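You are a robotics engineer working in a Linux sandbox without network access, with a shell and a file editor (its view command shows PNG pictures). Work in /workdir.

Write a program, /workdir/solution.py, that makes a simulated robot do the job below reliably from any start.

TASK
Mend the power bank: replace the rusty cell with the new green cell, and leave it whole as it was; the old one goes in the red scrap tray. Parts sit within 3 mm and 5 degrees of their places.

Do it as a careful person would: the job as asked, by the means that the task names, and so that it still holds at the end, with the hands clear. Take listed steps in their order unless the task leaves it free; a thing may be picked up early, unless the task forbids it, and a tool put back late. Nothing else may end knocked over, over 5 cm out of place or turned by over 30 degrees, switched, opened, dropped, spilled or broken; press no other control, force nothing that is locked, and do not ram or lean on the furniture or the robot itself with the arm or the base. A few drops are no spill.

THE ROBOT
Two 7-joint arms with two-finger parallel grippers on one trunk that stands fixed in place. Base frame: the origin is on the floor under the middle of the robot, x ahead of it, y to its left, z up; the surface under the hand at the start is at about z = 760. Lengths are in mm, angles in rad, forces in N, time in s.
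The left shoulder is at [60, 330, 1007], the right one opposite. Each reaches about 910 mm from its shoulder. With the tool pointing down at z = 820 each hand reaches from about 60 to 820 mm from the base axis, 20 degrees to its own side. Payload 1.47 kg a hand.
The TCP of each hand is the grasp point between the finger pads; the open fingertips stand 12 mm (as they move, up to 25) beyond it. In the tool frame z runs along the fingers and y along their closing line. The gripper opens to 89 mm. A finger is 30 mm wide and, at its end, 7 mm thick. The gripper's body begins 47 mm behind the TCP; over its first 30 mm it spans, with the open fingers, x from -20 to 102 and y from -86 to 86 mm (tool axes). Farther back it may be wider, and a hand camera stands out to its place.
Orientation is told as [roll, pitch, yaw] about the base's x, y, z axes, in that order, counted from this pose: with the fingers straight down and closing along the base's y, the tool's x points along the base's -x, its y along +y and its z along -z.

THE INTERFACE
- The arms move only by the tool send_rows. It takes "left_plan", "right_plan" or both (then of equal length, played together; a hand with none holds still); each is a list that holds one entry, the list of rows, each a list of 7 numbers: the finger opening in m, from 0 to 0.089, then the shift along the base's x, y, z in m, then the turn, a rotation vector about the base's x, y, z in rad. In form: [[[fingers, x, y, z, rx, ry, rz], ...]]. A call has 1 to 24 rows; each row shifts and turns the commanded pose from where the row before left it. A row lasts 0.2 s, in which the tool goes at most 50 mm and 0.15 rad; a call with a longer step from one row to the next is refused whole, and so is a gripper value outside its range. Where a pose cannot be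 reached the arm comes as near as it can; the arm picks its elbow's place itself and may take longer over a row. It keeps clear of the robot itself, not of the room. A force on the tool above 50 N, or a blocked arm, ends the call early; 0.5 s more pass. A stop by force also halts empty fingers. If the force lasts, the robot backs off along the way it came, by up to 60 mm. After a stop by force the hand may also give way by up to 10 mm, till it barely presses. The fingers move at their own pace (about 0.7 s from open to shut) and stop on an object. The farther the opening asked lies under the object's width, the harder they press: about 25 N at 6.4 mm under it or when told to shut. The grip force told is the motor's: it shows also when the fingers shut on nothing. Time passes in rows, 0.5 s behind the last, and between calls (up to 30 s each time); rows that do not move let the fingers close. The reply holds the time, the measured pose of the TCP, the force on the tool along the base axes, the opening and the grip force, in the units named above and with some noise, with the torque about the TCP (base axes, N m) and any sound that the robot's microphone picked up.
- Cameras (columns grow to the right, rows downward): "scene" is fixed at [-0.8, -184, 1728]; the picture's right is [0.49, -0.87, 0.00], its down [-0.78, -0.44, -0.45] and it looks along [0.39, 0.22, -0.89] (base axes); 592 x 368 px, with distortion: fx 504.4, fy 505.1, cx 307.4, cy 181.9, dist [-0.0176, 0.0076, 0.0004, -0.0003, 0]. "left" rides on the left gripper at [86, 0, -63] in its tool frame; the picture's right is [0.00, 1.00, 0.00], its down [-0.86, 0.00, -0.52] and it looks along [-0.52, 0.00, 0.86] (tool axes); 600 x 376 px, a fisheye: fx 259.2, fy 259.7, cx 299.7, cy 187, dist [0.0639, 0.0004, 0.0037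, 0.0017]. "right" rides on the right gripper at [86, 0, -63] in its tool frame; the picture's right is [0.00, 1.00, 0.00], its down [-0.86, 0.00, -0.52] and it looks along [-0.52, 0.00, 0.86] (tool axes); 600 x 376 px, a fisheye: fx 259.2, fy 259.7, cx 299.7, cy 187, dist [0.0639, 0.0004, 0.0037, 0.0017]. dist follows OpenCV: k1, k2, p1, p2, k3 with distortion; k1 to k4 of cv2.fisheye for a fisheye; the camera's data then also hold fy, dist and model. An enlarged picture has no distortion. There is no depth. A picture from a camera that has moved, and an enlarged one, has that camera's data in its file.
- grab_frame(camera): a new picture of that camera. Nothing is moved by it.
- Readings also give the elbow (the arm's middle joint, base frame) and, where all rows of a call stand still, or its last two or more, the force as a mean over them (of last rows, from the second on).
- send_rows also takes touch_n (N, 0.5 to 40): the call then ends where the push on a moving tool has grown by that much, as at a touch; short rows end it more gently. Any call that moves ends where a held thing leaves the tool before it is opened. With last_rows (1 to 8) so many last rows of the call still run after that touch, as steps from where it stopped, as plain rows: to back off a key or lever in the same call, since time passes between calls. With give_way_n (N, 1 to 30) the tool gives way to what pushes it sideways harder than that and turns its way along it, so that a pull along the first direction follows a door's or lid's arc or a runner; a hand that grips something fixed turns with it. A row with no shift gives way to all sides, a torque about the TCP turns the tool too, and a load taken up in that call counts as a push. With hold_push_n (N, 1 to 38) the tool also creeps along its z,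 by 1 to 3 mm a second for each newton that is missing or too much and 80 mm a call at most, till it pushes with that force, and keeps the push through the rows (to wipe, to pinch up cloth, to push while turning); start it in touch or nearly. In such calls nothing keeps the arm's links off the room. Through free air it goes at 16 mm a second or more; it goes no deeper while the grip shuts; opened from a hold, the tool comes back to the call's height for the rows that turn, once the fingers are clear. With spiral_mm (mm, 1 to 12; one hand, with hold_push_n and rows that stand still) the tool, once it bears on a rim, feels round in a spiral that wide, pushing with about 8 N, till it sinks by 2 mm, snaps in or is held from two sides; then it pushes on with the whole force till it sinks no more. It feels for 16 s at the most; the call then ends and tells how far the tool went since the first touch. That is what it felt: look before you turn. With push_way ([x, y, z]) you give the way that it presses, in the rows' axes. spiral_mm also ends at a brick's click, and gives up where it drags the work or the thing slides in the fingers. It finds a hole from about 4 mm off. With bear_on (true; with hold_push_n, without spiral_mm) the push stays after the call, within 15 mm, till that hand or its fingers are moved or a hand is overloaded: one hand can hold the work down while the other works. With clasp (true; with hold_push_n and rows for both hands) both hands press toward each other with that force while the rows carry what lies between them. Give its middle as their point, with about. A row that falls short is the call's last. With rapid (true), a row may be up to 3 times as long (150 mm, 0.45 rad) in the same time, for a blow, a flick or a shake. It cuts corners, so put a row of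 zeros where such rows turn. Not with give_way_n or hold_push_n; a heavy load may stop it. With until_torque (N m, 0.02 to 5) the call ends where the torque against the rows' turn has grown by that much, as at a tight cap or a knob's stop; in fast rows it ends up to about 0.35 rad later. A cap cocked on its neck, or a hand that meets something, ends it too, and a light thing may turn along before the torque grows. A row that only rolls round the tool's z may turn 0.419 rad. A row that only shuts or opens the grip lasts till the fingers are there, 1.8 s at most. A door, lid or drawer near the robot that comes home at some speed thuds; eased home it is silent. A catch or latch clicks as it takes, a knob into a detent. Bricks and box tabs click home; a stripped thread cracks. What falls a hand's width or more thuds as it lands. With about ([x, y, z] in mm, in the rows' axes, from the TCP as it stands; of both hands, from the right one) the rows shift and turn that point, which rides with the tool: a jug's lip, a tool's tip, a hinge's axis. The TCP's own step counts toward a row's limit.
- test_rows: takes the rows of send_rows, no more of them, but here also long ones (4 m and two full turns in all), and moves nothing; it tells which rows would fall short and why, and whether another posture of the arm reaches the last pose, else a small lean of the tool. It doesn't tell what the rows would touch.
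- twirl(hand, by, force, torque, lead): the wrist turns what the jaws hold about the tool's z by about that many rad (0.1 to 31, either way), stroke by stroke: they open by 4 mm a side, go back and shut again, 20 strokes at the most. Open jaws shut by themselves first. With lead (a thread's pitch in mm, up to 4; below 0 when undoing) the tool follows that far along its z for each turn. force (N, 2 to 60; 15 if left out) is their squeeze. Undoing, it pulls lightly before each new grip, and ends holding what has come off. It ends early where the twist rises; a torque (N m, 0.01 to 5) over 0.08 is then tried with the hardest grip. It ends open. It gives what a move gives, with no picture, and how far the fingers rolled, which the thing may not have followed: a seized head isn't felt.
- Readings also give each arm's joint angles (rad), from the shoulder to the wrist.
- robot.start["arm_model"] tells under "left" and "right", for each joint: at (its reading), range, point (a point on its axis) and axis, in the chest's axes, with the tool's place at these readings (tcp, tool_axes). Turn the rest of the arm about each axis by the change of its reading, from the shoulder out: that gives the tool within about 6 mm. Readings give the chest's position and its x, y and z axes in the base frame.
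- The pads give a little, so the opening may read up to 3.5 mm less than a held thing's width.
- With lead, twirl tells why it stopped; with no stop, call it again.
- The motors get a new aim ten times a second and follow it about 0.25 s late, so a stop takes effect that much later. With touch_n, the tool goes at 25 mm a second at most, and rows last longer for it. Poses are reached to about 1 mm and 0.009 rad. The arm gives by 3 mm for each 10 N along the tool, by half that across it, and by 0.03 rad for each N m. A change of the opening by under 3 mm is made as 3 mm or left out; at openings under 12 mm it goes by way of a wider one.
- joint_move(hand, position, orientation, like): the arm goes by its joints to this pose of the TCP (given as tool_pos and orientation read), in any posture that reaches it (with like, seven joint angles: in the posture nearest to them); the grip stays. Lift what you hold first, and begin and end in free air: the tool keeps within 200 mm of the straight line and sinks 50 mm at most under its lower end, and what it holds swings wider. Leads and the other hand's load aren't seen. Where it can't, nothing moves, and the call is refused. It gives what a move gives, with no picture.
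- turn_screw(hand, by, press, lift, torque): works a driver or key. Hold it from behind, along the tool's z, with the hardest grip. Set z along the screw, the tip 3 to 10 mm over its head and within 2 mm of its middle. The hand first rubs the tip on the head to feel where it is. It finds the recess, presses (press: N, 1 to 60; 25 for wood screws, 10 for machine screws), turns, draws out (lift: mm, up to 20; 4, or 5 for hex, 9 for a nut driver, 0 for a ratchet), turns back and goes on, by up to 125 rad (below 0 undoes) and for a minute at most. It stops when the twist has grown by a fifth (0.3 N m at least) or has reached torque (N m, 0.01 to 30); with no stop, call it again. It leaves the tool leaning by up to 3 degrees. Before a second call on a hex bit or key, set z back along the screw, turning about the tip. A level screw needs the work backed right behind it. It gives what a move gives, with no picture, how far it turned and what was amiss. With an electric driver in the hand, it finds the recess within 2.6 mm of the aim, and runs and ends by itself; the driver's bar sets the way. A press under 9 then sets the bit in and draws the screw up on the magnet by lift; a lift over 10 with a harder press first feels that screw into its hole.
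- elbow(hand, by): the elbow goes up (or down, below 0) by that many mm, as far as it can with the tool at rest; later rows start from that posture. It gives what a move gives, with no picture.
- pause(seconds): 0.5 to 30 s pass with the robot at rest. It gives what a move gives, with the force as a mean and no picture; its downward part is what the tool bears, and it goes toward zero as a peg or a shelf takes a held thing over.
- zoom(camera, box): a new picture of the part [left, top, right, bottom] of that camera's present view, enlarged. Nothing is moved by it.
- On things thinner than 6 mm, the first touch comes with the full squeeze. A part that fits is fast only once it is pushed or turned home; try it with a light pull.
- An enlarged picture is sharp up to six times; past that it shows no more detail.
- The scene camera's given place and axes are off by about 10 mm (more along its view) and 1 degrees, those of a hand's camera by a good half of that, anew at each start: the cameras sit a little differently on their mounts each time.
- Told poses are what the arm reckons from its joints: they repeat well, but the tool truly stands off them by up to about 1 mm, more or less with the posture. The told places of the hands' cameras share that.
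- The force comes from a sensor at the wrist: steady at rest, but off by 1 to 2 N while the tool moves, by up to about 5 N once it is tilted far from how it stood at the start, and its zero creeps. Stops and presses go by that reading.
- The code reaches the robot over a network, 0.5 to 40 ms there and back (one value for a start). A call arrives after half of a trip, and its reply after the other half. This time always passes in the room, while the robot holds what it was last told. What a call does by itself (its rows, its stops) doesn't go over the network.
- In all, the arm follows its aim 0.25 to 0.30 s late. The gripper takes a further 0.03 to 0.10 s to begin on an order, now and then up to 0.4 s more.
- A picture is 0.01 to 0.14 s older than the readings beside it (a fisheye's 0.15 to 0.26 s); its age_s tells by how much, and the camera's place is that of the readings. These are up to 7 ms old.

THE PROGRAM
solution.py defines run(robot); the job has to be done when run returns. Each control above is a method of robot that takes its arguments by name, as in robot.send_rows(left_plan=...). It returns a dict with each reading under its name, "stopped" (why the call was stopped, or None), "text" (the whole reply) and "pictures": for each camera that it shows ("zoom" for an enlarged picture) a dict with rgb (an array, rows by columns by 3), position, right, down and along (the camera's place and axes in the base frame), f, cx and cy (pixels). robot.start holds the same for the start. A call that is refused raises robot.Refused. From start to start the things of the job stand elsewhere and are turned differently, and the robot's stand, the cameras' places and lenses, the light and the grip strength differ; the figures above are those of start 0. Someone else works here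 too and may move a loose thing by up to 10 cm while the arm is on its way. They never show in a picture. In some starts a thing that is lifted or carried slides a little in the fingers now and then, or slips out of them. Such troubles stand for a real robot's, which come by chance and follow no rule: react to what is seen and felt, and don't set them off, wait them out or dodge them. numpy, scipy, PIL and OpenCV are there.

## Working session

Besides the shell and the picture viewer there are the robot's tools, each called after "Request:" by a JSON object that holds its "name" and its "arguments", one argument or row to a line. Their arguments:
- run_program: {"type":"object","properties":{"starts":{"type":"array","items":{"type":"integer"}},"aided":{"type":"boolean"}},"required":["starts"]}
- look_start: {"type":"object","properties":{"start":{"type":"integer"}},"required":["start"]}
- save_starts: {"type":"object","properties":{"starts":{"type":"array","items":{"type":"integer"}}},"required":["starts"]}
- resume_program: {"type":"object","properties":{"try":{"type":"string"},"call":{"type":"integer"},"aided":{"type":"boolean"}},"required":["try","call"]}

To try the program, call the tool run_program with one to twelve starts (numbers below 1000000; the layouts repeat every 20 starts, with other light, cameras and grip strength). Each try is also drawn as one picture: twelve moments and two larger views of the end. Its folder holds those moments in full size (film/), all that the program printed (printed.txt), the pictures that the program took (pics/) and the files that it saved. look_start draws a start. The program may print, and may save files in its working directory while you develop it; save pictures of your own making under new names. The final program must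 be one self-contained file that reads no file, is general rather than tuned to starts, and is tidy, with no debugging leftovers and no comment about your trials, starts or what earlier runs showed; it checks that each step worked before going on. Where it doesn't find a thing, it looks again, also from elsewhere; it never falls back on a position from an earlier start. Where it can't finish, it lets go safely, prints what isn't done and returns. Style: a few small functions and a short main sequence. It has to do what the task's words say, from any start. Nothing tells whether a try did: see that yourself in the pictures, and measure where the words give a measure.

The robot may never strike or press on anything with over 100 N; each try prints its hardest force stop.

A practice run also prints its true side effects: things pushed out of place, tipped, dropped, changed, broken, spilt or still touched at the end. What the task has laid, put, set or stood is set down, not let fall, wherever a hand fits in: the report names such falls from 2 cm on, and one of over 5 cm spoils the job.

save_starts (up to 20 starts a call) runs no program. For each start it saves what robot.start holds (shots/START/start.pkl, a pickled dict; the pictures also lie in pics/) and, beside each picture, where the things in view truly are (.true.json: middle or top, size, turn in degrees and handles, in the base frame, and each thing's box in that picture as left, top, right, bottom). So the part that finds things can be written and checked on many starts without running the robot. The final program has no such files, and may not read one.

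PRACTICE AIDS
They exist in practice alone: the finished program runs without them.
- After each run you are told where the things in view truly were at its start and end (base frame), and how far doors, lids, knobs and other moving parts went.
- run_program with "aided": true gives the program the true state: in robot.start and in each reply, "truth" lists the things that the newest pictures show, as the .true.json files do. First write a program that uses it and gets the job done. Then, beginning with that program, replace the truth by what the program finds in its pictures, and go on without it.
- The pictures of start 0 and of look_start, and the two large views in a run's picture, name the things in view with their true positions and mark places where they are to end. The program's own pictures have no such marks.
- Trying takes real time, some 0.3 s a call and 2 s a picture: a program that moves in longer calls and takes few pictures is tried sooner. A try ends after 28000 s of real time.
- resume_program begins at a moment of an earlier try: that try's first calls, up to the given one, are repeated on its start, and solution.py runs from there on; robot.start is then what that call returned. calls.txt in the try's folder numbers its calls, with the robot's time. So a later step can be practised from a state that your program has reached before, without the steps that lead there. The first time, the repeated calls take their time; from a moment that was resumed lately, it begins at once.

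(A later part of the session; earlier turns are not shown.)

```bash
cd /workdir; cp /tmp/solution_candidate1.py solution.py; mkdir -p /tmp/dev_bak10; cp dev/*.py /tmp/dev_bak10/; ls /tmp/dev_bak9; cat dev/base.py dev/vis.py
```

```text
base.py
caseerr.py
chaos.py
chaos2.py
e1.py
e2.py
e3.py
e4.py
e5.py
e6.py
e7.py
e8.py
e9.py
e_lid.py
edit.py
faces.py
job.py
lib.py
log.py
m1.py
m2.py
mk.sh
mkchaos.sh
ov.py
rep.py
res.py
seg.py
slips.py
story.py
t0.py
t1.py
t2.py
t3.py
t4.py
t5.py
tcase.py
tcell.py
tfalse.py
thand.py
thand2.py
tin.py
tseat.py
vis.py
x1.py
x2.py
x3.py
x4.py
x5.py
x6.py
x7.py
x8.py
"""Mends the power bank. The right hand looks and works; the left hand is a vice while the snap fits are pulled off.

Lengths are in mm. A pose is a 4 x 4 matrix. A part's frame lies in the middle of its underside; a hand's frame lies at
its TCP, with z up the fingers and x away from the camera. A hold is the hand's pose in the frame of a part.
"""
from collections import namedtuple
from contextlib import suppress
from dataclasses import dataclass

import cv2
import numpy as np
from scipy.ndimage import gaussian_filter1d
from scipy.optimize import least_squares
from scipy.spatial import ConvexHull
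from scipy.spatial.transform import Rotation

TABLE = 760.0
TURN = 2 * np.pi
FLIP = np.diag([-1.0, -1.0, 1.0, 1.0])


class Setback(Exception):
    """Something went wrong that another attempt may put right."""


# Geometry

def frame(x=0.0, y=0.0, z=0.0, yaw=0.0, pitch=0.0, roll=0.0):
    f = np.eye(4)
    f[:3, :3] = Rotation.from_euler("xyz", [roll, pitch, yaw]).as_matrix()
    f[:3, 3] = x, y, z
    return f


def carry(f, points):
    return np.asarray(points, float) @ f[:3, :3].T + f[:3, 3]


def between(a, b):
    return np.linalg.inv(a) @ b


def heading(f):
    return np.arctan2(-f[0, 1], f[1, 1])


def wrap(angle):
    return (angle + np.pi) % TURN - np.pi


def near(a, b, distance, angle=np.inf):
    step = between(a, b)
    return np.linalg.norm(step[:3, 3]) < distance and Rotation.from_matrix(step[:3, :3]).magnitude() < angle


def level(pose):
    return frame(*pose[:2, 3], TABLE, heading(pose))


def aligned(pose, other):
    """The pose or its half turn, whichever is headed more like the other."""
    return pose if between(other, pose)[0, 0] > 0 else pose @ FLIP


def overlap(*rectangles):
    """Whether two rectangles, each a pose with a length and a width, overlap as seen from above."""
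    boxes = [(tuple(pose[:2, 3]), (length, width), np.degrees(heading(pose))) for pose, length, width in rectangles]
    return bool(cv2.rotatedRectangleIntersection(*boxes)[0])


def slab(length, width, radius, *heights):
    """Points round a rectangle with rounded corners, at each of the heights."""
    arcs = [(np.sign(np.cos(a + 1e-6 * s)) * (length / 2 - radius) + radius * np.cos(a),
             np.sign(np.sin(a + 1e-6 * s)) * (width / 2 - radius) + radius * np.sin(a))
            for a in np.arange(24) * TURN / 24 for s in (-1, 1)]
    return np.array([(x, y, z) for x, y in arcs for z in heights])


def rod(length, radius):
    """Points round both ends of a cylinder that lies along x."""
    return np.array([(s * (length / 2 - cut), r * np.cos(a), radius + r * np.sin(a)) for s in (-1, 1)
                     for cut, r in ((0, radius - 1), (1, radius)) for a in np.arange(32) * TURN / 32])


# The robot

class Hand:
    def __init__(self, rig, side):
        self.rig, self.side, self.sign = rig, side, 1 if side == "left" else -1
        self.opening, self.load, self.hold, self.width = 88.0, None, None, 0

    def read(self, name):
        return np.array(self.rig.reply[f"{self.side}_{name}"], float)

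    @property
    def pose(self):
        return frame(*self.read("tool_pos"), *self.read("orientation")[::-1])

    def from_shoulder(self, pose):
        """The distance and the bearing of a pose."""
        x, y = pose[:2, 3] - [60, 330 * self.sign]
        return np.hypot(x, y), np.arctan2(y, x)

    def twist(self, pose):
        """The wrist's turn at a pose; its stop lies at 0 and at a full turn."""
        return (heading(pose) - self.from_shoulder(pose)[1]) % TURN

    def turn_to(self, goal):
        """The turn to the goal's heading that keeps off the wrist's stop."""
        now = np.pi + self.sign * self.read("joint angles")[6]
        rough = self.twist(goal) - now + self.from_shoulder(goal)[1] - self.from_shoulder(self.pose)[1]
        return rough + wrap(heading(goal) - heading(self.pose) - rough)

    def play(self, steps, **options):
        rows = [[self.opening / 1000, *map(float, step)] for step in steps]
        for first in range(0, len(rows), 24):
            plan = {f"{self.side}_plan": [rows[first:first + 24]]}
            stopped = self.rig.call("send_rows", **plan, **options)["stopped"]
            if stopped:
                return stopped
        return None

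    def move(self, goal, step=30.0, turn=None, **options):
        """Goes straight to the goal. Returns why it was stopped, or None."""
        start = self.pose
        turn = wrap(heading(goal) - heading(start)) if turn is None else turn
        lean = [Rotation.from_matrix((frame(yaw=-heading(f)) @ f)[:3, :3]) for f in (start, goal)]
        tilt = (lean[1] * lean[0].inv()).as_rotvec()
        shift = goal[:3, 3] - start[:3, 3]
        n = int(max(np.linalg.norm(shift) / step, (abs(turn) + np.linalg.norm(tilt)) / 0.14)) + 1
        way = [Rotation.from_rotvec([0, 0, heading(start) + turn * t]) * Rotation.from_rotvec(tilt * t) * lean[0]
               for t in np.linspace(0, 1, n + 1)]
        return self.play([[*shift / n / 1000, *(b * a.inv()).as_rotvec()] for a, b in zip(way, way[1:])], **options)

    def swing(self, goal):
        stopped = self.move(goal, 20 if self.load else 35, self.turn_to(goal))
        if stopped and not near(self.pose, goal, 8, 0.1):
            raise Setback(stopped)

    def rise(self, height, step=15.0):
        self.move(self.pose @ frame(z=height), step)

    def feel(self, goal, force=2.5):
        """Creeps down to the goal, trying twice where it is stopped. Returns how far short of the goal it got."""
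        for attempt in range(5):
            before = self.pose
            if not self.move(goal, 4, touch_n=force) or (attempt and near(before, self.pose, 1)):
                break
        return between(goal, self.pose)[2, 3]

    def press(self, goal, force):
        self.move(goal, max(1, np.linalg.norm(between(goal, self.pose)[:3, 3]) / 23), touch_n=force)

    def rest(self):
        self.play(np.zeros((2, 6)))

    def settle(self, goal):
        for _ in range(4):
            self.move(goal, 15)
            if near(self.pose, goal, 0.45, 0.008):
                return

    def open(self, opening):
        self.opening, self.load = opening, None
        self.play(np.zeros((1, 6)))

    def grip(self, part, pose):
        """Shuts the fingers on a part, and opens them again if they hold something of another width."""
        self.width = part.width_in(between(pose, self.pose))
        self.open(12 if 15 < self.width < 25 else 0)
        if abs(self.read("opening") - self.width) > 3:
            self.open(min(max(self.width, self.read("opening")) + 9, 89))
            raise Setback(f"the {part.name} is not between the fingers")
        self.load, self.hold, self.rig.places[part] = part, between(pose, self.pose), pose

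    def release(self, margin=12):
        self.open(self.width + margin)
        self.rise(36)


class Rig:
    """The robot with its newest readings, the sounds that it has picked up, and the last known pose of each part."""

    def __init__(self, robot):
        self.robot, self.reply, self.heard, self.places = robot, robot.start, "", {}
        self.right, self.left = Hand(self, "right"), Hand(self, "left")

    def call(self, control, **arguments):
        """Uses one of the robot's controls, and keeps track of what the hands hold."""
        try:
            self.reply = {**self.reply, **getattr(self.robot, control)(**arguments)}
        except self.robot.Refused as refusal:
            raise Setback(f"refused: {refusal}") from refusal
        self.heard += "".join(line for line in self.reply["text"].splitlines() if line.startswith("heard"))
        for hand in (self.right, self.left):
            if hand.load:
                self.places[hand.load] = hand.pose @ np.linalg.inv(hand.hold)
                if hand.read("opening") < hand.width - 4.5:
                    part, hand.load = hand.load, None
                    self.places[part] = level(self.places[part])
                    raise Setback(f"the {part.name} slipped out of the fingers")
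        return self.reply


# Pictures

Shot = namedtuple("Shot", "picture camera")


def pale(rgb):
    return (np.maximum(1.3 * rgb.min(-1) - 0.3 * rgb.max(-1), 0) / 200) ** 2


def blue(rgb):
    return 2 * (rgb[..., 2] - rgb[..., :2].max(-1)) / (rgb.max(-1) + 40)


def green(rgb):
    return 2 * (rgb[..., 1] - rgb[..., ::2].max(-1)) / (rgb.max(-1) + 40)


def red(rgb):
    return 1.5 * (rgb[..., 0] - rgb[..., 1:].max(-1)) / (rgb.max(-1) + 40)


def rusty(rgb):
    return np.minimum(red(rgb), 3 * (rgb[..., 1] - rgb[..., 2]) / (rgb.max(-1) + 40))


def crimson(rgb):
    return red(rgb) - np.maximum(rusty(rgb), 0)


def green_or_crimson(rgb):
    return np.maximum(green(rgb), crimson(rgb)).clip(0)


def pixels(picture, rays):
    """Pixel coordinates of directions given in the camera's axes."""
    x, y, z = np.moveaxis(rays, -1, 0)
    if picture.get("model") == "fisheye":
        radius = np.hypot(x, y) + 1e-9
        angle = np.arctan2(radius, z)
        scale = angle * np.polyval([*picture["dist"][::-1], 1], angle ** 2) / radius
    else:
        scale = 1 / np.maximum(z, 1e-6)
    return np.stack([picture["f"] * x * scale + picture["cx"],
                     picture.get("fy", picture["f"]) * y * scale + picture["cy"]], -1).astype(np.float32)


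def plan_view(shot, plane, xs, ys):
    """The picture redrawn on a grid in a plane, and the grid."""
    grid = np.dstack(np.meshgrid(xs, ys, [0.0], indexing="ij"))
    at = pixels(shot.picture, carry(between(shot.camera, plane), grid))
    rgb = cv2.remap(shot.picture["rgb"].astype(np.float32), at, None, cv2.INTER_LINEAR)
    return rgb, grid[..., :2].astype(np.float32)


def blobs(mask, grid):
    """The grid's points in each patch of the mask, the largest patch first."""
    count, labels, stats, _ = cv2.connectedComponentsWithStats(mask.astype(np.uint8))
    return [grid[labels == k] for k in sorted(range(1, count), key=lambda k: -stats[k, 4]) if stats[k, 4] > 60]


def guesses(shot, part, plane, xs, ys):
    """Rough poses of the patches that have the colour and size of a part lying on the plane."""
    size, sides = part.size, np.sort(part.size[:2])
    rgb, grid = plan_view(shot, plane @ frame(z=part.outlines[0][:, 2].mean()), xs, ys)
    strength = cv2.GaussianBlur(part.tint(rgb), (0, 0), 0.8)
    found = []
    for least in (0.25, 0.45, 0.7, 1.1, 0.12):
        for blob in blobs(strength > least, grid):
            (x, y), (a, b), angle = cv2.minAreaRect(blob)
            extra = np.sort([a, b]) - sides
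            guess = plane @ frame(x, y, 0, np.radians(angle + 90 * ((a > b) != (size[0] > size[1]))))
            if np.all((extra > -0.3 * sides) & (extra < 12 + size[2])) and not any(near(guess, g, 2) for g in found):
                found.append(guess)
    return found


def tangents(shot, points, colour, reach):
    """Planes through the camera that graze a convex thing, sought within reach of where its outline should be."""
    local = carry(np.linalg.inv(shot.camera), points)
    depth = local[:, 2].mean()
    flat = local[:, :2] / np.maximum(local[:, 2:], 1) * depth
    hull = flat[ConvexHull(flat, qhull_options="QJ").vertices]
    sides = np.roll(hull, -1, 0) - hull
    lengths = np.linalg.norm(sides, axis=1)
    walk = (np.arange(160) + 0.5) / 160 * lengths.sum()
    side = np.searchsorted(np.cumsum(lengths), walk)
    along = sides[side] / lengths[side, None]
    spots = hull[side] + along * (walk - np.cumsum(lengths)[side] + lengths[side])[:, None]
    out = along[:, ::-1] * [1, -1]
    offsets = np.linspace(-reach, reach, 121)
    blur = max(0.8 * depth / shot.picture["f"], 0.15)
    rgb, profile = shot.picture["rgb"].astype(np.float32), 0
    for slide in (-1.5 * blur, 0, 1.5 * blur):
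        grid = (spots + slide * along)[:, None] + offsets[:, None] * out[:, None]
        at = pixels(shot.picture, np.dstack([grid, np.full(grid.shape[:2], depth)]))
        profile = profile + cv2.remap(rgb, at, None, cv2.INTER_LINEAR, borderMode=cv2.BORDER_REPLICATE) / 3
    sigma = blur / (reach / 60)
    fall = -gaussian_filter1d(colour(profile), sigma, order=1, mode="nearest") * sigma
    best = fall.argmax(1)
    found = (fall.max(1) > 0.025) & (best > 0) & (best < 120)
    planes = np.c_[out, -((spots * out).sum(1) + offsets[best]) / depth][found]
    return planes / np.linalg.norm(planes, axis=1, keepdims=True)


def gaps(planes, camera, pose, outline):
    """How far an outline at this pose stands out beyond each of the grazing planes."""
    return (carry(between(camera, pose), outline) @ planes.T).max(0)


def fit(shot, outline, colour, pose, free, reaches):
    """The share of an outline that can be laid on edges in the picture, and the pose that does it."""
    def moved(values):
        change = np.zeros(6)
        change[list(free)] = values
        return pose @ frame(*change[:3], *change[3:] / 50)

    for reach in reaches:
        planes = tangents(shot, carry(pose, outline), colour, reach)
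        if len(planes) < 30:
            return 0.0, pose
        best = least_squares(lambda v: np.r_[gaps(planes, shot.camera, moved(v), outline), 0.02 * v],
                             np.zeros(len(free)), loss="cauchy", f_scale=reach / 6)
        pose = moved(best.x)
    pixel = np.linalg.norm(pose[:3, 3] - shot.camera[:3, 3]) / shot.picture["f"]
    return np.sum(np.abs(best.fun[:len(planes)]) < 0.4 + pixel) / 160, pose


def by_terminals(shot, case):
    """The case's pose, headed to the end that has the red terminals."""
    def redness(way):
        return crimson(plan_view(shot, way @ frame(z=19), [13, 21], [-14.5, 14.5])[0]).mean()
    return max(case, case @ FLIP, key=redness)


def by_collar(shot, cell):
    """A cell's pose, headed to its red end and placed by the line where the green ends."""
    xs, found = np.arange(8, 42, 0.2), []
    for way in (cell, cell @ FLIP):
        rgb = np.hstack([plan_view(shot, way @ frame(z=9.1 + 9.1 * np.cos(a)), xs, [9.1 * np.sin(a)])[0]
                         for a in np.linspace(-0.7, 0.7, 7)])
        sleeve, collar = [np.convolve(hue(rgb).clip(0, 0.4).mean(1), np.ones(20), "valid") for hue in (green, crimson)]
        match = sleeve[:-20] + collar[20:] + np.minimum(sleeve[:-20], collar[20:])
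        found.append((match.max(), way @ frame((xs[match.argmax() + 20] - 23.3) * (match.max() > 12))))
    return max(found, key=lambda result: result[0])[1]


def top_is_up(shot, clip):
    """Whether a clip, seen across its width, shows the sharp rim of its hole: the underside's is bevelled."""
    grey = plan_view(shot, clip @ frame(z=6), np.arange(-1, 8, 0.05), np.linspace(-2.5, 2.5, 11))[0].min(-1).mean(1)
    slope = gaussian_filter1d(grey / grey.max(), 3, order=1, mode="nearest") * 20
    edge = 110 + slope[110:].argmin()
    rises = slope[edge - 40:edge - 100:-1]
    return rises.max() > 0.12 and abs(2 + 0.05 * rises.argmax() - 3.4) < 0.5
```

```bash
cd /workdir; sed -n 1,420p dev/job.py
```

```text
# The things

@dataclass(eq=False)
class Part:
    name: str
    outlines: list
    colour: object              # what sets its edge off from the surroundings
    tint: object                # what fills it
    least_score: float
    tips: float = 0             # height of the fingertips over its underside in a grip
    seat: object = None         # its pose in the case
    ends: object = None         # what tells its ends apart

    @property
    def size(self):
        return np.ptp(self.outlines[0], axis=0)

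    def width_in(self, hold):
        """Its width between the fingers."""
        return self.size[np.argmax(np.abs(hold[:2, 1]))]

    def grasp(self, along=0, yaw=0):
        return frame(z=self.tips + fingertips(self.width_in(frame(yaw=yaw))), yaw=yaw) @ frame(along)

    def holds(self):
        """Ways to grip it: by the middle, crosswise, and with the fingers flush with either end."""
        length, width = self.size[:2]
        return [self.grasp(side * min(abs(extent / 2 - 15) + 2, 30), yaw) for side in (0, 1, -1)
                for yaw, extent, gap in ((0, length, width), (np.pi / 2, width, length)) if gap < 70]


BANK = Part("power bank", [slab(111.2, 57.2, 5.6, 30.3), slab(111.2, 57.2, 5.6, 10, 30.3)], pale, pale, 0.7, 13.4)
CASE = Part("case", [slab(112, 58, 6, 0, 11)], blue, blue, 0.4, 2, ends=by_terminals)
LID = Part("lid", [slab(111.2, 57.2, 5.6, 20.3), slab(111.2, 57.2, 5.6, 0, 20.3)], pale, pale, 0.7, 3.4, frame(z=10))
CLIPS = [Part(name, [slab(12, 49, 2, 6), slab(12, 49, 2, 0, 6), slab(6, 49, 1, 12)], pale, pale, 0.7, 0.8,
              frame(post, 0, 21.5)) for name, post in (("middle clip", 6), ("end clip", -36))]
NEW_CELL = Part("new cell", [rod(64.5, 9.1)], green_or_crimson, green, 0.33, 4, ends=by_collar)
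OLD_CELL = Part("rusty cell", [rod(64.5, 9.1)], red, rusty, 0.55, 4)
TRAY = Part("scrap tray", [slab(130, 85, 9, 2, 24)], red, red, 0.4)

CELL_SEATS = frame(-15, 14.5, 2.6), frame(-15, -14.5, 2.6)
# What a fit may change, out of x, y, z, yaw, pitch and roll
ALONG, FLAT, RAISED, PITCHED, ROLLED, ANYHOW = (0,), (0, 1, 3), range(4), range(5), (0, 1, 2, 3, 5), range(6)

TABLETOP = frame(z=TABLE), np.arange(180, 900, 1.5), np.arange(-850, 500, 1.5)
LOOKOUTS = [frame(330, -140, 1100), frame(400, -400, 1100, -0.9), frame(300, 20, 1100), frame(400, -200, 1100, 1.57)]
LEFT_REST = frame(280, 480, 1100, np.pi / 2)
VICE = frame(16, 0, -7.5, pitch=np.pi / 2)      # the left hand's hold on the case
HAND_SHAPE = [(x, side * y, z) for side in (-1, 1) for x, y, z in [
    (-112, 18, 58), (-112, 18, 95), (-60, 18, 100), (58, 18, 82), (15, 45, -25), (-15, 45, -25), (15, 72, 45),
    (-15, 72, 45), *[(x, y, z) for x, y in ((-40, 16), (-20, 40), (20, 40), (40, 16)) for z in (100, 160, 220, 280)]]]
# Where parts are laid aside, counted from the bench: the free place on the table where the case is worked on
PARKING = (-160, 0), (-120, -95), (-200, -95), (-20, -95), (-290, 0), (-290, -95), (-120, -175), (-200, -175)
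CARRY = 35.0                    # height of a load over the table on its way
RIM = 10.0                      # height of the case's rim
POSTS = 27.0                    # how far a cell is lifted from its seat to clear the posts


def fingertips(opening):
    """How far the fingertips stand beyond the TCP."""
    return np.interp(opening, [0, 18, 30, 45, 58, 70, 89], [24.5, 25.2, 24.9, 23.3, 21.4, 18.8, 12])


def corners(part, pose, margin=6):
    low, high = part.outlines[0].min(0) - margin, part.outlines[0].max(0) + margin
    return carry(pose, [(x, y, z) for x in (low[0], high[0]) for y in (low[1], high[1]) for z in (low[2], high[2])])


def lower_end(part, pose):
    """The height of a part's underside at its lower end."""
    return pose[2, 3] - abs(pose[2, 0]) * part.size[0] / 2


def overhead(pose):
    """The hand's pose that has the camera nearly straight above a place."""
    return frame(pose[0, 3] - 70, pose[1, 3], TABLE + 100, np.pi)


def over(case, pose):
    return bool(np.all(np.abs(between(case, pose)[:2, 3]) < [58, 31]))


def best_fit(shot, part, pose, free):
    """The better of a close and a wide search. The close one may take the case's inner lip for its edge."""
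    outlines = part.outlines[:2] if 2 in free else part.outlines      # a clip stands on edge on the table only
    close, wide = [max((fit(shot, outline, part.colour, pose @ frame(pitch=lean), free, reaches)
                        for outline in outlines for lean in ((0, 0.2, -0.2) if 4 in free else (0,))),
                       key=lambda result: result[0]) for reaches in ((3, 2, 1.5), (10, 5, 2.5, 1.5))]
    return close if close[0] >= wide[0] + 0.1 * (part is CASE) else wide


def inside(shot, part, pose):
    """Colours from within a part's outline."""
    xs, ys, zs = part.outlines[0].T
    return plan_view(shot, pose @ frame(z=zs.mean()), *[np.linspace(-0.8, 0.8, 9) * v.max() for v in (xs, ys)])[0]


def measure(shot, part, guess, free=FLAT, loose=False, in_view=1.0):
    """The part's exact pose if the picture shows it near the guess, else None. A loose part may rest askew."""
    score, pose = best_fit(shot, part, guess, free)
    if loose and score < 0.75:
        askew = best_fit(shot, part, guess, ROLLED if part in CLIPS else ANYHOW)
        if askew[0] > 0.85 and lower_end(part, askew[1]) > TABLE - 4:
            score, pose = askew
    filled = part is CASE or np.median(part.tint(inside(shot, part, pose))) >= 0.12
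    if score < part.least_score * in_view or not filled:
        return None
    return part.ends(shot, pose) if part.ends else pose


def spot(shot, part, plane, xs, ys, free=FLAT):
    poses = [measure(shot, part, guess, free, part in (BANK, LID)) for guess in guesses(shot, part, plane, xs, ys)]
    return [pose for pose in poses if pose is not None]


def lying_on(shot, case, part):
    """Poses of such parts that sit in the case or lie on top of it."""
    def gleam(pose):
        rgb = inside(shot, part, pose)
        return part in CLIPS and np.median(rgb.min(-1) / (rgb.max(-1) + 1)) < 0.7

    span = np.arange(-100, 100, 1.0)
    poses = [] if part.seat is None else [measure(shot, part, way @ part.seat, RAISED) for way in (case, case @ FLIP)]
    poses += spot(shot, part, case @ frame(z=10 if part is LID else 20), span, span, RAISED)
    return [pose for pose in poses if pose is not None and over(case, pose) and not gleam(pose)]


def contents(shot, seat):
    """The cell that lies in a seat, by its colour, or None."""
    rgb = plan_view(shot, seat @ frame(z=17), np.arange(-24, 17, 2), [-4, -2, 0, 2, 4])[0]
    return NEW_CELL if np.median(green(rgb)) > 0.15 else OLD_CELL if np.median(red(rgb)) > 0.12 else None


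class Leaflet:
    """The leaning leaflet and the space behind it, which the hands keep out of."""

    def __init__(self, shot, tray):
        rgb, grid = plan_view(shot, *TABLETOP)
        white = (pale(rgb) > 0.22) & (grid[..., 0] > tray[0, 3])
        sheets = blobs(white, grid)
        if not sheets:
            raise Setback("the leaflet is not in sight")
        self.foot = np.median([sheets[0][sheets[0][:, 1] == y, 0].min() for y in np.unique(sheets[0][:, 1])])
        margin = (white & (np.abs(grid[..., 0] - self.foot) < 25)).astype(np.uint8)
        self.edge = blobs(cv2.morphologyEx(margin, cv2.MORPH_CLOSE, np.ones((1, 5))), grid)[0][:, 1].min()

    def distance(self, points):
        x, y, z = np.transpose(points)
        return np.max([self.edge - y, 0.89 * (self.foot + 0.5 * (z - TABLE) - x), z - TABLE - 270], 0).min()

    def hides(self, shot, pose):
        return self.distance(np.linspace(shot.camera[:3, 3], pose[:3, 3], 80)) < -15


# Looking and handling

class Worker(Rig):
    """Finds, takes and sets down loose parts with the right hand."""

    def __init__(self, robot):
        super().__init__(robot)
        self.lens = lens = robot.start["pictures"]["right"]
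        axes = self.right.pose[:3, :3].T @ np.c_[lens["right"], lens["down"], lens["along"]]
        self.mount = frame(-86, 0, 63, *Rotation.from_matrix(axes).as_euler("xyz")[::-1])
        self.leaflet, self.bench = None, None
        self.fast = [*CLIPS, LID]       # the parts that are snapped on the case, the topmost last
        self.origins = {}               # where each part was first taken from

    def view(self, points=None):
        """A picture from the right hand, enlarged round the points if there are any."""
        self.right.rest()
        camera = self.right.pose @ self.mount
        if points is None:
            return Shot(self.call("grab_frame", camera="right")["pictures"]["right"], camera)
        at = pixels(self.lens, carry(np.linalg.inv(camera), points))
        box = np.clip([*at.min(0) - 20, *at.max(0) + 20], [0, 0, 60, 60], [539, 315, 599, 375])
        return Shot(self.call("zoom", camera="right", box=[int(v) for v in box])["pictures"]["zoom"], camera)

    def sightings(self, shot, part):
        """Where the picture shows such a part within reach, lying on the table or on top of the open case."""
        poses = [p for p in spot(shot, part, *TABLETOP) if part is TRAY or self.right.from_shoulder(p)[0] < 780]
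        poses = [pose for pose in poses if not (self.leaflet and self.leaflet.hides(shot, pose))]
        if CASE not in self.places or part in (BANK, CASE, TRAY):
            return poses
        case = self.places[CASE]
        return [pose for pose in poses if not over(case, pose)] + lying_on(shot, case, part)

    def mistaken(self, part, pose, shot):
        """Whether what was seen there is really the other clip, or a cell that sits in the case."""
        case, eye = level(self.places[CASE]), shot.camera[:3, 3]
        if part in CLIPS:
            clip = CLIPS[1 - CLIPS.index(part)]
            others = [case @ clip.seat if clip in self.fast else self.places.get(clip)]
        else:
            others = [case @ seat for seat in CELL_SEATS if part is NEW_CELL]
        for other in others:
            if other is not None:
                slid = frame(*(pose[:3, 3] - eye) * (other[2, 3] - pose[2, 3]) / (pose[2, 3] - eye[2])) @ pose
                if near(level(aligned(slid, other)), level(other), 6, 0.15):
                    return True
        return False

    def close_up(self, part, pose):
        """An enlarged picture of the place, and the pose of the loose part in it or None."""
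        shot = self.view(corners(part, pose))
        on_case = part is not CASE and CASE in self.places and over(self.places[CASE], pose)
        free = RAISED if on_case or pose[2, 3] > TABLE + 5 or self.bench is None else FLAT
        seen = measure(shot, part, pose, free, loose=part not in (CASE, TRAY))
        return shot, None if seen is None or (CASE in self.places and self.mistaken(part, seen, shot)) else seen

    def find(self, part):
        """Looks for a part: from where the hand is, from higher up, then from the lookouts."""
        higher = frame(z=max(0, 980 - self.right.pose[2, 3])) @ self.right.pose
        last = self.places.get(part, self.right.pose)
        reach = 250 if part in CLIPS and part in self.places else np.inf
        for lookout in (self.right.pose, higher, *LOOKOUTS):
            self.travel(lookout)
            for pose in sorted(self.sightings(self.view(), part), key=lambda p: np.linalg.norm((p - last)[:2, 3])):
                if near(pose, last, reach) and self.close_up(part, pose)[1] is not None:
                    self.places[part] = pose if part.ends else aligned(pose, last)
                    return self.places[part]
        raise Setback(f"the {part.name} is nowhere to be seen")

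    def calibrate(self, bank):
        """Finds how the camera sits on the hand from views of the closed bank."""
        views, pose, span = [], bank, np.arange(-110, 110, 1.0)
        for x, y, z, yaw in ((-90, -60, 230, 1.57), (70, -30, 230, 1.57), (0, -10, 130, 1.57), (-10, -30, 140, 3.14),
                             (0, -20, 130, 4.71)):
            goal = frame(bank[0, 3] + x, bank[1, 3] + y, TABLE + z, yaw)
            while self.clearance(goal) < 20:
                goal = frame(y=-10) @ goal
            self.travel(goal)
            shot = self.view(corners(BANK, pose, 20))
            seen = [measure(shot, BANK, pose, RAISED), *spot(shot, BANK, pose, span, span, RAISED)]
            pose = next((pose for pose in seen if pose is not None), None)
            if pose is None:
                raise Setback("the power bank is not where it was")
            views.append((tangents(shot, carry(pose, BANK.outlines[0]), pale, 2), shot.camera))

        def unpack(v):
            return frame(*v[:3], *v[3:6] / 100), bank @ frame(v[6], v[7], 0, v[8] / 50)

        def misfit(v):
            shift, pose = unpack(v)
            return np.concatenate([gaps(planes, camera @ shift, pose, BANK.outlines[0]) for planes, camera in views])

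        values = np.zeros(9)
        for scale in (5, 1, 0.3):
            values = least_squares(misfit, values, loss="cauchy", f_scale=scale).x
        if np.percentile(np.abs(misfit(values)), 85) > 1.5:
            raise Setback("the views of the power bank do not agree")
        shift, self.places[BANK] = unpack(values)
        self.mount = self.mount @ shift

    def clearance(self, *hands):
        return min(self.leaflet.distance(carry(hand, HAND_SHAPE)) for hand in hands) if self.leaflet else np.inf

    def travel(self, goal):
        """Rises, goes over to the goal, round the leaflet if need be, and sinks onto it."""
        start, load = self.right.pose, self.right.load
        if near(start, goal, 15, 0.1):
            stops = [goal]
        else:
            height = max(start[2, 3], goal[2, 3], TABLE + CARRY + (load.grasp()[2, 3] if load else 35))
            start, above = [frame(z=height - pose[2, 3]) @ pose for pose in (start, goal)]
            way = [frame(*start[:3, 3] * (1 - t) + above[:3, 3] * t, heading(start) + self.right.turn_to(goal) * t)
                   for t in np.linspace(0, 1, 30)]
            stops = [start, above, goal]
            if self.clearance(*way) < np.clip(self.clearance(way[0], way[-1]) - 1, 0, 20):
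                corner = self.leaflet.foot - 100, self.leaflet.edge - 160, height
                stops[1:1] = frame(*corner, heading(start)), frame(*corner, heading(goal))
        for stop in stops:
            if not near(self.right.pose, stop, 2, 0.02):
                self.right.swing(stop)

    def best_hold(self, hold, *poses):
        """The hold or its half turn, whichever suits the wrist and the leaflet better with the part at these poses."""
        def ease(candidate):
            hands = [pose @ candidate for pose in poses]
            strain = max(0, *[abs(self.right.twist(hand) - np.pi) - np.pi + 0.6 for hand in hands])
            clear = self.clearance(*hands, *[frame(z=40) @ hand for hand in hands])
            return min(clear, 25) - 100 * strain + np.sin(heading(hands[0])) - 0.02 * abs(self.right.turn_to(hands[0]))
        return max(hold, hold @ FLIP, key=ease)

    def follow(self, part, hover):
        """Hovers over a part, wherever it has got to, and measures it. Returns the picture."""
        for _ in range(6):
            pose = self.places[part] if part in self.places else self.find(part)
            self.travel(hover(pose))
            shot, seen = self.close_up(part, pose)
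            if seen is None:
                self.find(part)
                continue
            self.places[part] = seen
            if near(hover(seen), self.right.pose, 8, 0.15):
                return shot
        raise Setback(f"the {part.name} could not be made out")

    def occupied(self, part, pose, length, width):
        """Whether another part is known to reach into such a rectangle of the table."""
        return any(overlap((pose, length, width), (place, *other.size[:2]))
                   for other, place in self.places.items() if other is not part)

    def seize(self, part, pose, hand):
        """Grips a part with the hand at the given pose. Returns False if something is in the way of the fingers."""
        turn = frame(yaw=heading(between(pose, hand)))
        width = part.width_in(turn)
        self.right.open(width + np.clip(width / 2.5, 7, 13))
        self.right.move(hand @ frame(z=32))
        self.right.settle(hand @ frame(z=28))
        if self.right.feel(hand, 3) > 3.5:
            self.right.move(hand @ frame(z=42))
            return False
        self.right.grip(part, pose)
        x, _, z = between(turn, self.right.hold)[:3, 3]
        self.right.hold = turn @ frame(x, 0, z)
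        self.origins.setdefault(part, pose)
        return True

    def by_case(self, part, pose):
        """Whether a cell or a clip may lean on the open case, so that its height and tilt are uncertain."""
        return (part.size[:2].min() < 20 and pose[2, 3] < TABLE + 17 and CASE in self.places
                and overlap((pose, *part.size[:2] + 20), (self.places[CASE], *CASE.size[:2])))

    def pick_off(self, part, pose, hand):
        """Tries to grip such a part at whatever height the fingers come to rest."""
        self.right.opening = part.width_in(between(pose, hand)) + 12
        self.travel(hand @ frame(z=48))
        lift = frame(z=self.right.feel(hand) + 1)
        self.right.move(lift @ hand)
        with suppress(Setback):
            self.right.grip(part, lift @ pose)

    def take(self, part, *bound_for):
        """Grips a loose part by its middle. One that is hemmed in is taken another way, to be set down in the open."""
        def choice(pose):
            def awkward(k):
                width = part.width_in(holds[k])
                return self.occupied(part, pose @ holds[k], 33, width + 30), self.by_case(part, pose) * width
            return min(holds, key=awkward)

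        def hand(pose):
            return pose @ self.best_hold(holds[choice(pose)], pose, *bound_for)

        def hover(pose):
            return overhead(pose) if self.by_case(part, pose) else hand(pose) @ frame(z=42)

        holds, self.right.opening = dict(enumerate(part.holds())), 70
        while holds and not self.right.load:
            self.follow(part, hover)
            pose = self.places[part]
            tried = choice(pose)
            if self.by_case(part, pose):
                self.pick_off(part, level(pose), hand(level(pose)))
            elif self.seize(part, pose, hand(pose)) and tried == 0:
                return
            del holds[tried]
        raise Setback(f"the {part.name} was hemmed in")

    def check_hold(self):
        """Looks at the load and takes over the hold that the camera sees, unless it has slid too far or turned over."""
        part = self.right.load
        free, slack = (PITCHED, 11) if part in (BANK, LID) else (ALONG, 1.8)
        shot = self.view(corners(part, self.places[part]))
        seen = measure(shot, part, self.places[part], free, in_view=0.8)
        if part in CLIPS and (seen is None or not top_is_up(shot, aligned(seen, self.right.pose))):
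            self.turn_over()
            raise Setback(f"the {part.name} was not top up")
        if seen is None or not near(seen, self.places[part], slack, 0.3):
            raise Setback(f"the {part.name} has slid in the fingers")
        self.right.hold, self.places[part] = between(seen, self.right.pose), seen

    def turn_over(self):
        """Sets a clip down and rolls it top up by quarter turns, each from a steep grip with the fingers' corners."""
        part, pose = self.right.load, self.bench @ frame(-360, -95)
        self.put(aligned(pose, self.places[part]))
        for _ in range(4):
            self.places[part] = pose
            shot = self.follow(part, lambda clip: aligned(clip, self.bench) @ part.grasp() @ frame(z=42))
            pose = aligned(self.places[part], self.bench)
            steep, back = [pose @ frame(z=0.8, pitch=lean) @ frame(-15, 0, fingertips(49)) for lean in (1.1, -0.3)]
            if top_is_up(shot, pose):
                return
            self.travel(steep @ frame(z=32))
            if not self.seize(part, pose, steep):
                return
            self.travel(frame(z=20) @ back)
            self.right.feel(back)
            self.right.release()
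            pose = pose @ frame(-4)

    def touch(self, top):
        """How far above such a top the shut fingers meet something, or -6 if there is nothing."""
        top, self.right.opening = aligned(top, self.right.pose) @ frame(z=fingertips(0)), 0
        self.travel(top @ frame(z=15))
        excess = self.right.feel(top @ frame(z=-6)) - 6
        self.right.rise(24)
        return excess

    def flip_lid(self):
        """Sets the lid down and, if it feels hollow from above, tips it over its end in two quarter turns."""
        self.put(aligned(self.bench @ frame(-200, -95), self.places[LID]))
        pose, upright = aligned(self.places[LID], self.bench), self.places[LID] @ FLIP
        if self.touch(pose @ frame(z=20.3)) > -4:
            return
        for length, height, x, z, lean in ((111.2, 20.3, 25, 1, 1.1), (20.3, 111.2, -3, 70, 1.4)):
            hold, self.right.opening = frame(x, 0, z, pitch=lean) @ frame(-15, 0, fingertips(57)), 75
            tipped = pose @ frame(-length / 2, pitch=-np.pi / 2) @ frame(length / 2) @ hold
            self.travel(pose @ hold @ frame(z=32))
            if not self.seize(LID, pose, pose @ hold):
                return
            self.travel(frame(z=15) @ tipped)
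            self.right.feel(frame(z=-3) @ tipped)
            self.right.release()
            pose = pose @ frame(-(length + height) / 2)
        self.places[LID] = aligned(pose, upright)

    def lower(self, pose, floor=TABLE):
```

```bash
cd /workdir; sed -n 420,800p dev/job.py; cat dev/m1.py
```

```text
    def lower(self, pose, floor=TABLE):
        """Lowers the load until it touches. Returns how far above the floor that was."""
        bottom = lower_end(self.right.load, pose)
        self.travel(frame(z=floor + 12 - bottom) @ pose @ self.right.hold)
        return self.right.feel(frame(z=floor - 12 - bottom) @ pose @ self.right.hold) - 12

    def put(self, *places):
        """Sets the load down at the first of the places that is free."""
        part = self.right.load
        for place in places:
            if self.lower(place) < 5.5:
                break
        self.right.release()
        self.places[part] = level(self.places[part])


# The job

class Job(Worker):
    def __init__(self, robot):
        super().__init__(robot)
        self.stance = None      # how the bank would stand if it were whole: the case's pose or its half turn
        self.way = None         # which of the two, once the case's terminals have been seen
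        self.askew = False      # whether the clips have to come off again

    def park(self):
        """Sets the load down at a free place; the case and the whole bank go on the bench."""
        part, turn = self.right.load, frame(yaw=heading(self.right.hold))
        spots = [aligned(self.bench @ frame(x, y) @ turn, self.places[part]) for x, y in ((0, 0), *PARKING)]
        free = [spot for spot in spots[1:] if not self.occupied(part, spot, *part.size[:2] + 45)]
        self.put(*(spots[:1] + free if part in (BANK, CASE) else free)[:2])

    def survey(self):
        """Gets the left hand out of the way, finds the things, and chooses the place to work at."""
        self.left.move(frame(320, self.left.pose[1, 3] + 60, 1100))
        self.left.swing(LEFT_REST)
        self.travel(frame(330, -200, 1100, -0.3))
        self.travel(LOOKOUTS[0])
        picture, hand = self.view().picture, self.right.pose
        tray = self.find(TRAY)
        self.leaflet = Leaflet(Shot(picture, hand @ self.mount), tray)
        self.calibrate(level(self.find(BANK)))
        self.leaflet = Leaflet(Shot(picture, hand @ self.mount), tray)
        self.travel(LOOKOUTS[0])
        cell = self.find(NEW_CELL)
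        x, y = self.leaflet.foot - 70, self.leaflet.edge - 240
        self.bench = frame(x, min(y, cell[1, 3] - 120) if cell[0, 3] < x + 150 else y, TABLE, np.pi / 2)

    def clamp(self):
        """Holds the load up, end on to the left hand, which then grips the case below the seam."""
        part, turn = self.right.load, frame(yaw=heading(self.right.hold))
        tilted = frame(z=42) @ self.bench @ frame(pitch=-0.45)
        self.stance = self.bench @ turn @ (frame() if part is BANK else between(self.places[CASE], self.stance))
        self.travel(tilted @ turn @ self.right.hold)
        self.left.opening = 76
        self.left.swing(frame(y=280, z=220) @ self.bench)
        self.left.move(tilted @ VICE @ frame(z=100))
        if part is BANK:
            self.check_hold()
            self.travel(tilted @ turn @ self.right.hold)
        case = self.places[part] @ turn
        self.left.move(case @ VICE @ frame(z=70))
        if self.left.feel(case @ VICE, 4) > 6:
            raise Setback("the left hand could not get round the case")
        self.left.grip(CASE, case)

    def withdraw_left(self):
        if not near(self.left.pose, LEFT_REST, 50):
            self.left.open(76)
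            if self.left.pose[2, 3] < TABLE + 70:
                self.left.rise(100, 20)
            self.left.move(frame(y=280, z=220) @ self.bench)
            self.left.swing(LEFT_REST)

    def take_case(self, case):
        """Grips the open case by the end that it is headed away from."""
        if not self.seize(CASE, case, case @ CASE.grasp(-30)):
            raise Setback("something is in the way round the case")

    def unclamp(self):
        """Takes the case from the left hand, if it is there, and sets it down."""
        if self.left.load:
            self.right.opening = 71
            self.travel(self.places[CASE] @ frame(25, 0, 115))
            self.take_case(self.places[CASE])
            self.left.open(76)
            self.left.rise(100, 20)
            self.park()
            self.withdraw_left()

    def lay_aside(self):
        self.park()
        self.fast.pop()
        self.heard = ""

    def draw_off(self, slant=0.0):
        """Pulls the lid or a clip off the clamped case and sets it down."""
        start, self.heard = self.right.pose, ""
        for height in (20, 29, 38):
            self.right.move(start @ frame(slant * height / 20, 0, height), 1)
            if "pop" in self.heard or self.right.read("force")[2] > -3:
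                break
        else:
            self.right.move(start, 3)
            self.right.release()
            raise Setback("a snap fit does not come off")
        if self.right.load is LID:
            self.right.rise(12)
        self.lay_aside()

    def pull_lid(self):
        self.unclamp()
        self.take(BANK)
        self.clamp()
        del self.places[BANK]
        self.right.load, self.right.hold = LID, between(LID.seat, self.right.hold)
        self.draw_off()

    def look_at_vice(self):
        """A picture of the clamped case. Takes over the case's pose from it if that has swivelled in the fingers."""
        case = self.places[CASE]
        self.travel(case @ frame(25, 0, 115))
        shot = self.view(corners(BANK, case @ frame(z=-5), 12))
        seen = measure(shot, CASE, case, PITCHED)
        if seen is not None and not near(aligned(seen, case), case, 4, 0.1):
            self.places[CASE] = aligned(seen, case)
            self.left.hold = between(self.places[CASE], self.left.pose)
        return shot

    def pull_clip(self, clip):
        """Pulls a clip off, or puts the case down if it has to be clamped anew for that."""
        if not self.left.load:
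            case = self.inspect()[0] @ FLIP
            self.travel(case @ CASE.grasp(-30) @ frame(z=50))
            self.take_case(case)
            self.clamp()
            self.right.release()
        shot, case = self.look_at_vice(), self.places[CASE]
        poses = lying_on(shot, case, clip)
        lever = between(case, poses[0])[0, 3] - VICE[0, 3] if poses else -np.inf
        if lever < -45:         # not seen, or so far from the left hand that the case would swivel
            return self.unclamp()
        hand = aligned(poses[0], case @ frame(yaw=0.7)) @ clip.grasp() @ frame(z=-2)
        if self.seize(clip, aligned(poses[0], self.stance), hand):
            self.draw_off(0.35 * lever)

    def dismantle(self):
        """Takes off the lid and the clips. One that has popped off and then got away is gathered on the table."""
        for _ in range(8):
            if not self.fast:
                return self.unclamp()
            if "pop" in self.heard:
                self.unclamp()
                self.take(self.fast[-1])
                self.lay_aside()
            elif LID in self.fast:
                self.pull_lid()
            else:
                self.pull_clip(self.fast[-1])
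        raise Setback("the case is not clear yet")

    def inspect(self):
        """Measures the open case from above. Returns its pose and the picture."""
        shot = self.follow(CASE, lambda case: case @ self.best_hold(frame(z=35), case) @ frame(25, 0, 40))
        case = level(self.places[CASE])
        if self.way is None:
            self.way = between(case, aligned(case, self.stance))
        self.stance = case @ self.way
        return case, shot

    def turn_case(self):
        """Has the rusty cell's side face away from the table's edge, since a cell that falls there rolls outward."""
        for _ in range(3):
            case, shot = self.inspect()
            goal = self.bench @ FLIP if contents(shot, case @ CELL_SEATS[0]) is OLD_CELL else self.bench
            if near(case, goal, 40, 0.3):
                return
            self.take(CASE, goal)
            self.put(goal)
        raise Setback("the case is not turned yet")

    def reach_in(self, hand):
        """Sinks between the posts until the fingers touch the rim, feeling along the case for the gap."""
        goal = frame(z=TABLE + RIM + fingertips(18) - 1.5 - hand[2, 3]) @ hand
        self.travel(goal @ frame(z=32))
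        for shift in (0, 0.7, -0.7, 1.4, -1.4, 2.1, -2.1):
            self.right.settle(goal @ frame(shift, 0, 23))
            if self.right.feel(goal @ frame(shift)) < (3.2 if self.right.load else 5):
                return
            self.right.move(goal @ frame(shift, 0, 23))
        raise Setback("the fingers do not go in between the posts")

    def lift_out(self, cell, seat):
        """Takes a cell out over the case's far side, and on round its end."""
        seat, self.right.opening = aligned(seat, frame(yaw=-np.pi / 2)), 22
        self.reach_in(seat)
        self.right.grip(cell, seat)
        self.right.rise(POSTS, 6)
        lifted = self.right.pose
        for x, y in ((40, 0), (40, 100), (-20, 130)):
            self.right.move(frame(x, y) @ lifted, 20)

    def over_tray(self, tray):
        """Where a cell is laid in the tray, leaning with the hand if the tray is far."""
        reach, bearing = self.right.from_shoulder(tray)
        lean = frame(*tray[:3, 3], bearing, -np.clip((reach - 640) / 300, 0, 0.4))
        pose = lean @ frame(yaw=heading(aligned(tray, frame(yaw=-np.pi / 2))) - bearing) @ frame(12)
        return frame(z=TABLE - lower_end(OLD_CELL, pose)) @ pose

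    def look_in_tray(self):
        """The rusty spots within the tray's walls, in its frame, if there are enough of them for the cell."""
        shot = self.follow(TRAY, lambda tray: frame(z=CARRY) @ self.over_tray(tray) @ OLD_CELL.grasp())
        rgb, grid = plan_view(shot, self.places[TRAY] @ frame(z=14), np.arange(-58, 59), np.arange(-36, 37))
        spots = grid[rusty(rgb) > 0.25]
        return spots if len(spots) > 200 else []

    def fetch_old_cell(self):
        """Takes the rusty cell from the case, from the table or off the tray's rim, unless it lies well in the tray."""
        case, shot = self.inspect()
        seats = [case @ seat for seat in CELL_SEATS if contents(shot, case @ seat) is OLD_CELL]
        if seats:
            return self.lift_out(OLD_CELL, seats[0])
        spots = self.look_in_tray()
        if not len(spots):
            self.take(OLD_CELL)
        elif np.any(np.percentile(np.abs(spots), 97, axis=0) > [52, 32]):
            dx, dy, x, y = cv2.fitLine(spots, cv2.DIST_HUBER, 0, 0.01, 0.01)[:, 0]
            pose = self.places[TRAY] @ frame(x, y, 4, np.arctan2(dy, dx))
            self.pick_off(OLD_CELL, pose, pose @ self.best_hold(OLD_CELL.grasp(), pose))

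    def scrap_old_cell(self):
        self.fetch_old_cell()
        if self.right.load:
            self.right.hold = frame(yaw=heading(self.right.hold)) @ self.right.hold
            self.look_in_tray()
            self.lower(self.over_tray(self.places[TRAY]), TABLE + 4)
            self.right.release(8)
        if not len(self.look_in_tray()):
            raise Setback("the rusty cell is not in the tray")

    def bring(self, part, seat):
        """Fetches a part and carries it round the case, and in from where a fall would do the least harm."""
        def go(along, aside):
            shift = frame(*case[:3, :2] @ [along, aside] + [0, 0, TABLE + CARRY - seat[2, 3]])
            if not along or self.clearance(shift @ seat @ self.right.hold) > 20:
                self.travel(shift @ seat @ self.right.hold)

        case = aligned(level(self.places[CASE]), self.bench)
        self.take(part, seat)
        ends = np.array([-1, 1]) * (66 + part.size[0] / 2) - between(case, seat)[0, 3]
        go(np.clip(between(case, self.places[part])[0, 3] - between(case, seat)[0, 3], *ends), -90)
        go(0, -90)
        seen = measure(self.view(corners(CASE, case)), CASE, case, RAISED)
        if seen is None or not near(level(aligned(seen, case)), case, 3.5, 0.06):
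            raise Setback("the case has been moved")
        self.check_hold()
        if part is NEW_CELL:
            return self.right.swing(frame(z=POSTS) @ seat @ self.right.hold)
        for along, aside in ((ends[1], -90), (ends[1], 0), (0, 0)):
            go(along, aside)

    def sits_well(self, shot, seat):
        """Whether a cell lies the right way round in its seat and, by the feel of its top, right down in it."""
        return near(by_collar(shot, seat), seat, 3.5, 1) and self.touch(seat @ frame(z=NEW_CELL.size[2])) < 2.5

    def fit_new_cell(self):
        for _ in range(4):
            case, shot = self.inspect()
            seats = [case @ seat for seat in CELL_SEATS]
            empty = [seat for seat in seats if contents(shot, seat) is not NEW_CELL]
            faulty = empty or [seat for seat in seats if not self.sits_well(shot, seat)]
            if not faulty:
                return
            if empty:
                self.bring(NEW_CELL, empty[0])
                self.reach_in(empty[0] @ self.right.hold)
                self.right.open(22)
                self.right.rise(30, 8)
            else:
                self.lift_out(NEW_CELL, faulty[0])
                self.park()
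        raise Setback("the cells are not both seated")

    def offer(self, case):
        """Lays a clip or the lid on its seat, feeling round for the place where it sinks in."""
        part = self.right.load
        middle, force = (-0.4, 3) if part is LID else (0.4, 13)
        for x, y in ((0, 0), (1.2, 0), (-1.2, 0), (0, 1.2), (0, -1.2)):
            seat = aligned(case @ frame(middle + x, y) @ part.seat, self.stance)
            if self.right.feel(seat @ frame(z=9) @ self.right.hold) < 2:
                self.right.settle(seat @ frame(z=9) @ self.right.hold)
                self.right.press(seat @ frame(z=-7) @ self.right.hold, force)
            if between(seat, self.places[part])[2, 3] > 3.4:
                self.check_hold()
            if between(seat, self.places[part])[2, 3] <= 3.4:
                return self.right.release()
            self.right.rise(12)
        if part is LID:
            self.flip_lid()
        raise Setback(f"the {part.name} does not find its seat")

    def press_home(self, part):
        """Presses on a part with shut fingers, slanting inward by as much as the arm gives outward."""
        top = level(aligned(self.places[part], self.right.pose)) @ frame(z=part.seat[2, 3] + part.outlines[0][0, 2])
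        self.right.open(0)
        for force in (32, 40):
            self.right.settle(frame(2, 0, fingertips(0) + 6) @ top)
            self.right.press(frame(-10, 0, fingertips(0) - 24) @ top, force)
            self.right.rise(12, 6)
            if "snap" in self.heard:
                return self.right.rise(24)
        raise Setback(f"the {part.name} did not snap home")

    def snap_on(self, part):
        """Fits a clip or the lid, the way round that it was."""
        if part in self.places and self.occupied(part, self.places[part], *part.size[:2]):
            self.take(part)
            self.park()
        case, self.heard = self.inspect()[0], ""
        self.bring(part, aligned(case @ part.seat, self.stance))
        self.offer(case)
        self.press_home(part)
        self.fast.append(part)

    def fit_clips(self):
        if self.askew:
            self.dismantle()
            self.askew = False
        for clip in CLIPS:
            if clip not in self.fast:
                self.snap_on(clip)
        case, shot = self.inspect()
        for clip in CLIPS:
            seen = measure(shot, clip, case @ clip.seat, RAISED)
            if seen is None or not near(level(seen), level(case @ clip.seat), 8, 0.075):
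                self.askew = True
                raise Setback(f"the {clip.name} sits askew")

    def fit_lid(self):
        self.snap_on(LID)
        self.places = {BANK: aligned(level(self.places[CASE]), self.stance), TRAY: self.places[TRAY]}

    def put_back(self):
        home = self.origins[BANK]
        self.take(BANK, home)
        self.put(home)
        self.follow(BANK, lambda bank: bank @ self.right.hold @ frame(z=42))
        if not near(self.places[BANK], home, 20, 0.2):
            raise Setback("the power bank is not back in its place")

    def recover(self):
        """Sets down what the right hand still holds, and draws back the left hand unless it has the case."""
        if not self.left.load and self.bench is not None:
            self.withdraw_left()
        if self.right.load:
            self.park()
            return
        if self.right.read("grip_force") > 5:
            self.right.open(self.right.read("opening") + 6)
        self.right.rise(30)

    def let_go(self):
        self.recover()
        self.unclamp()
        self.right.rise(60)


def achieve(job, step):
    """Tries a step until it has worked, tidying up after each setback."""
    for attempt in range(8):
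        try:
            if attempt:
                job.recover()
            step()
            return True
        except Exception as setback:    # whatever it is, nothing may be left hanging in a hand
            print(f"{step.__name__}: {setback}")
    return False


def run(robot):
    job = Job(robot)
    steps = [job.survey, job.dismantle, job.turn_case, job.scrap_old_cell, job.fit_new_cell, job.fit_clips, job.fit_lid,
             job.put_back]
    while steps and achieve(job, steps[0]):
        steps.pop(0)
    achieve(job, job.let_go)
    print("Not done: " + ", ".join(step.__name__ for step in steps) if steps else "The power bank is mended.")
```

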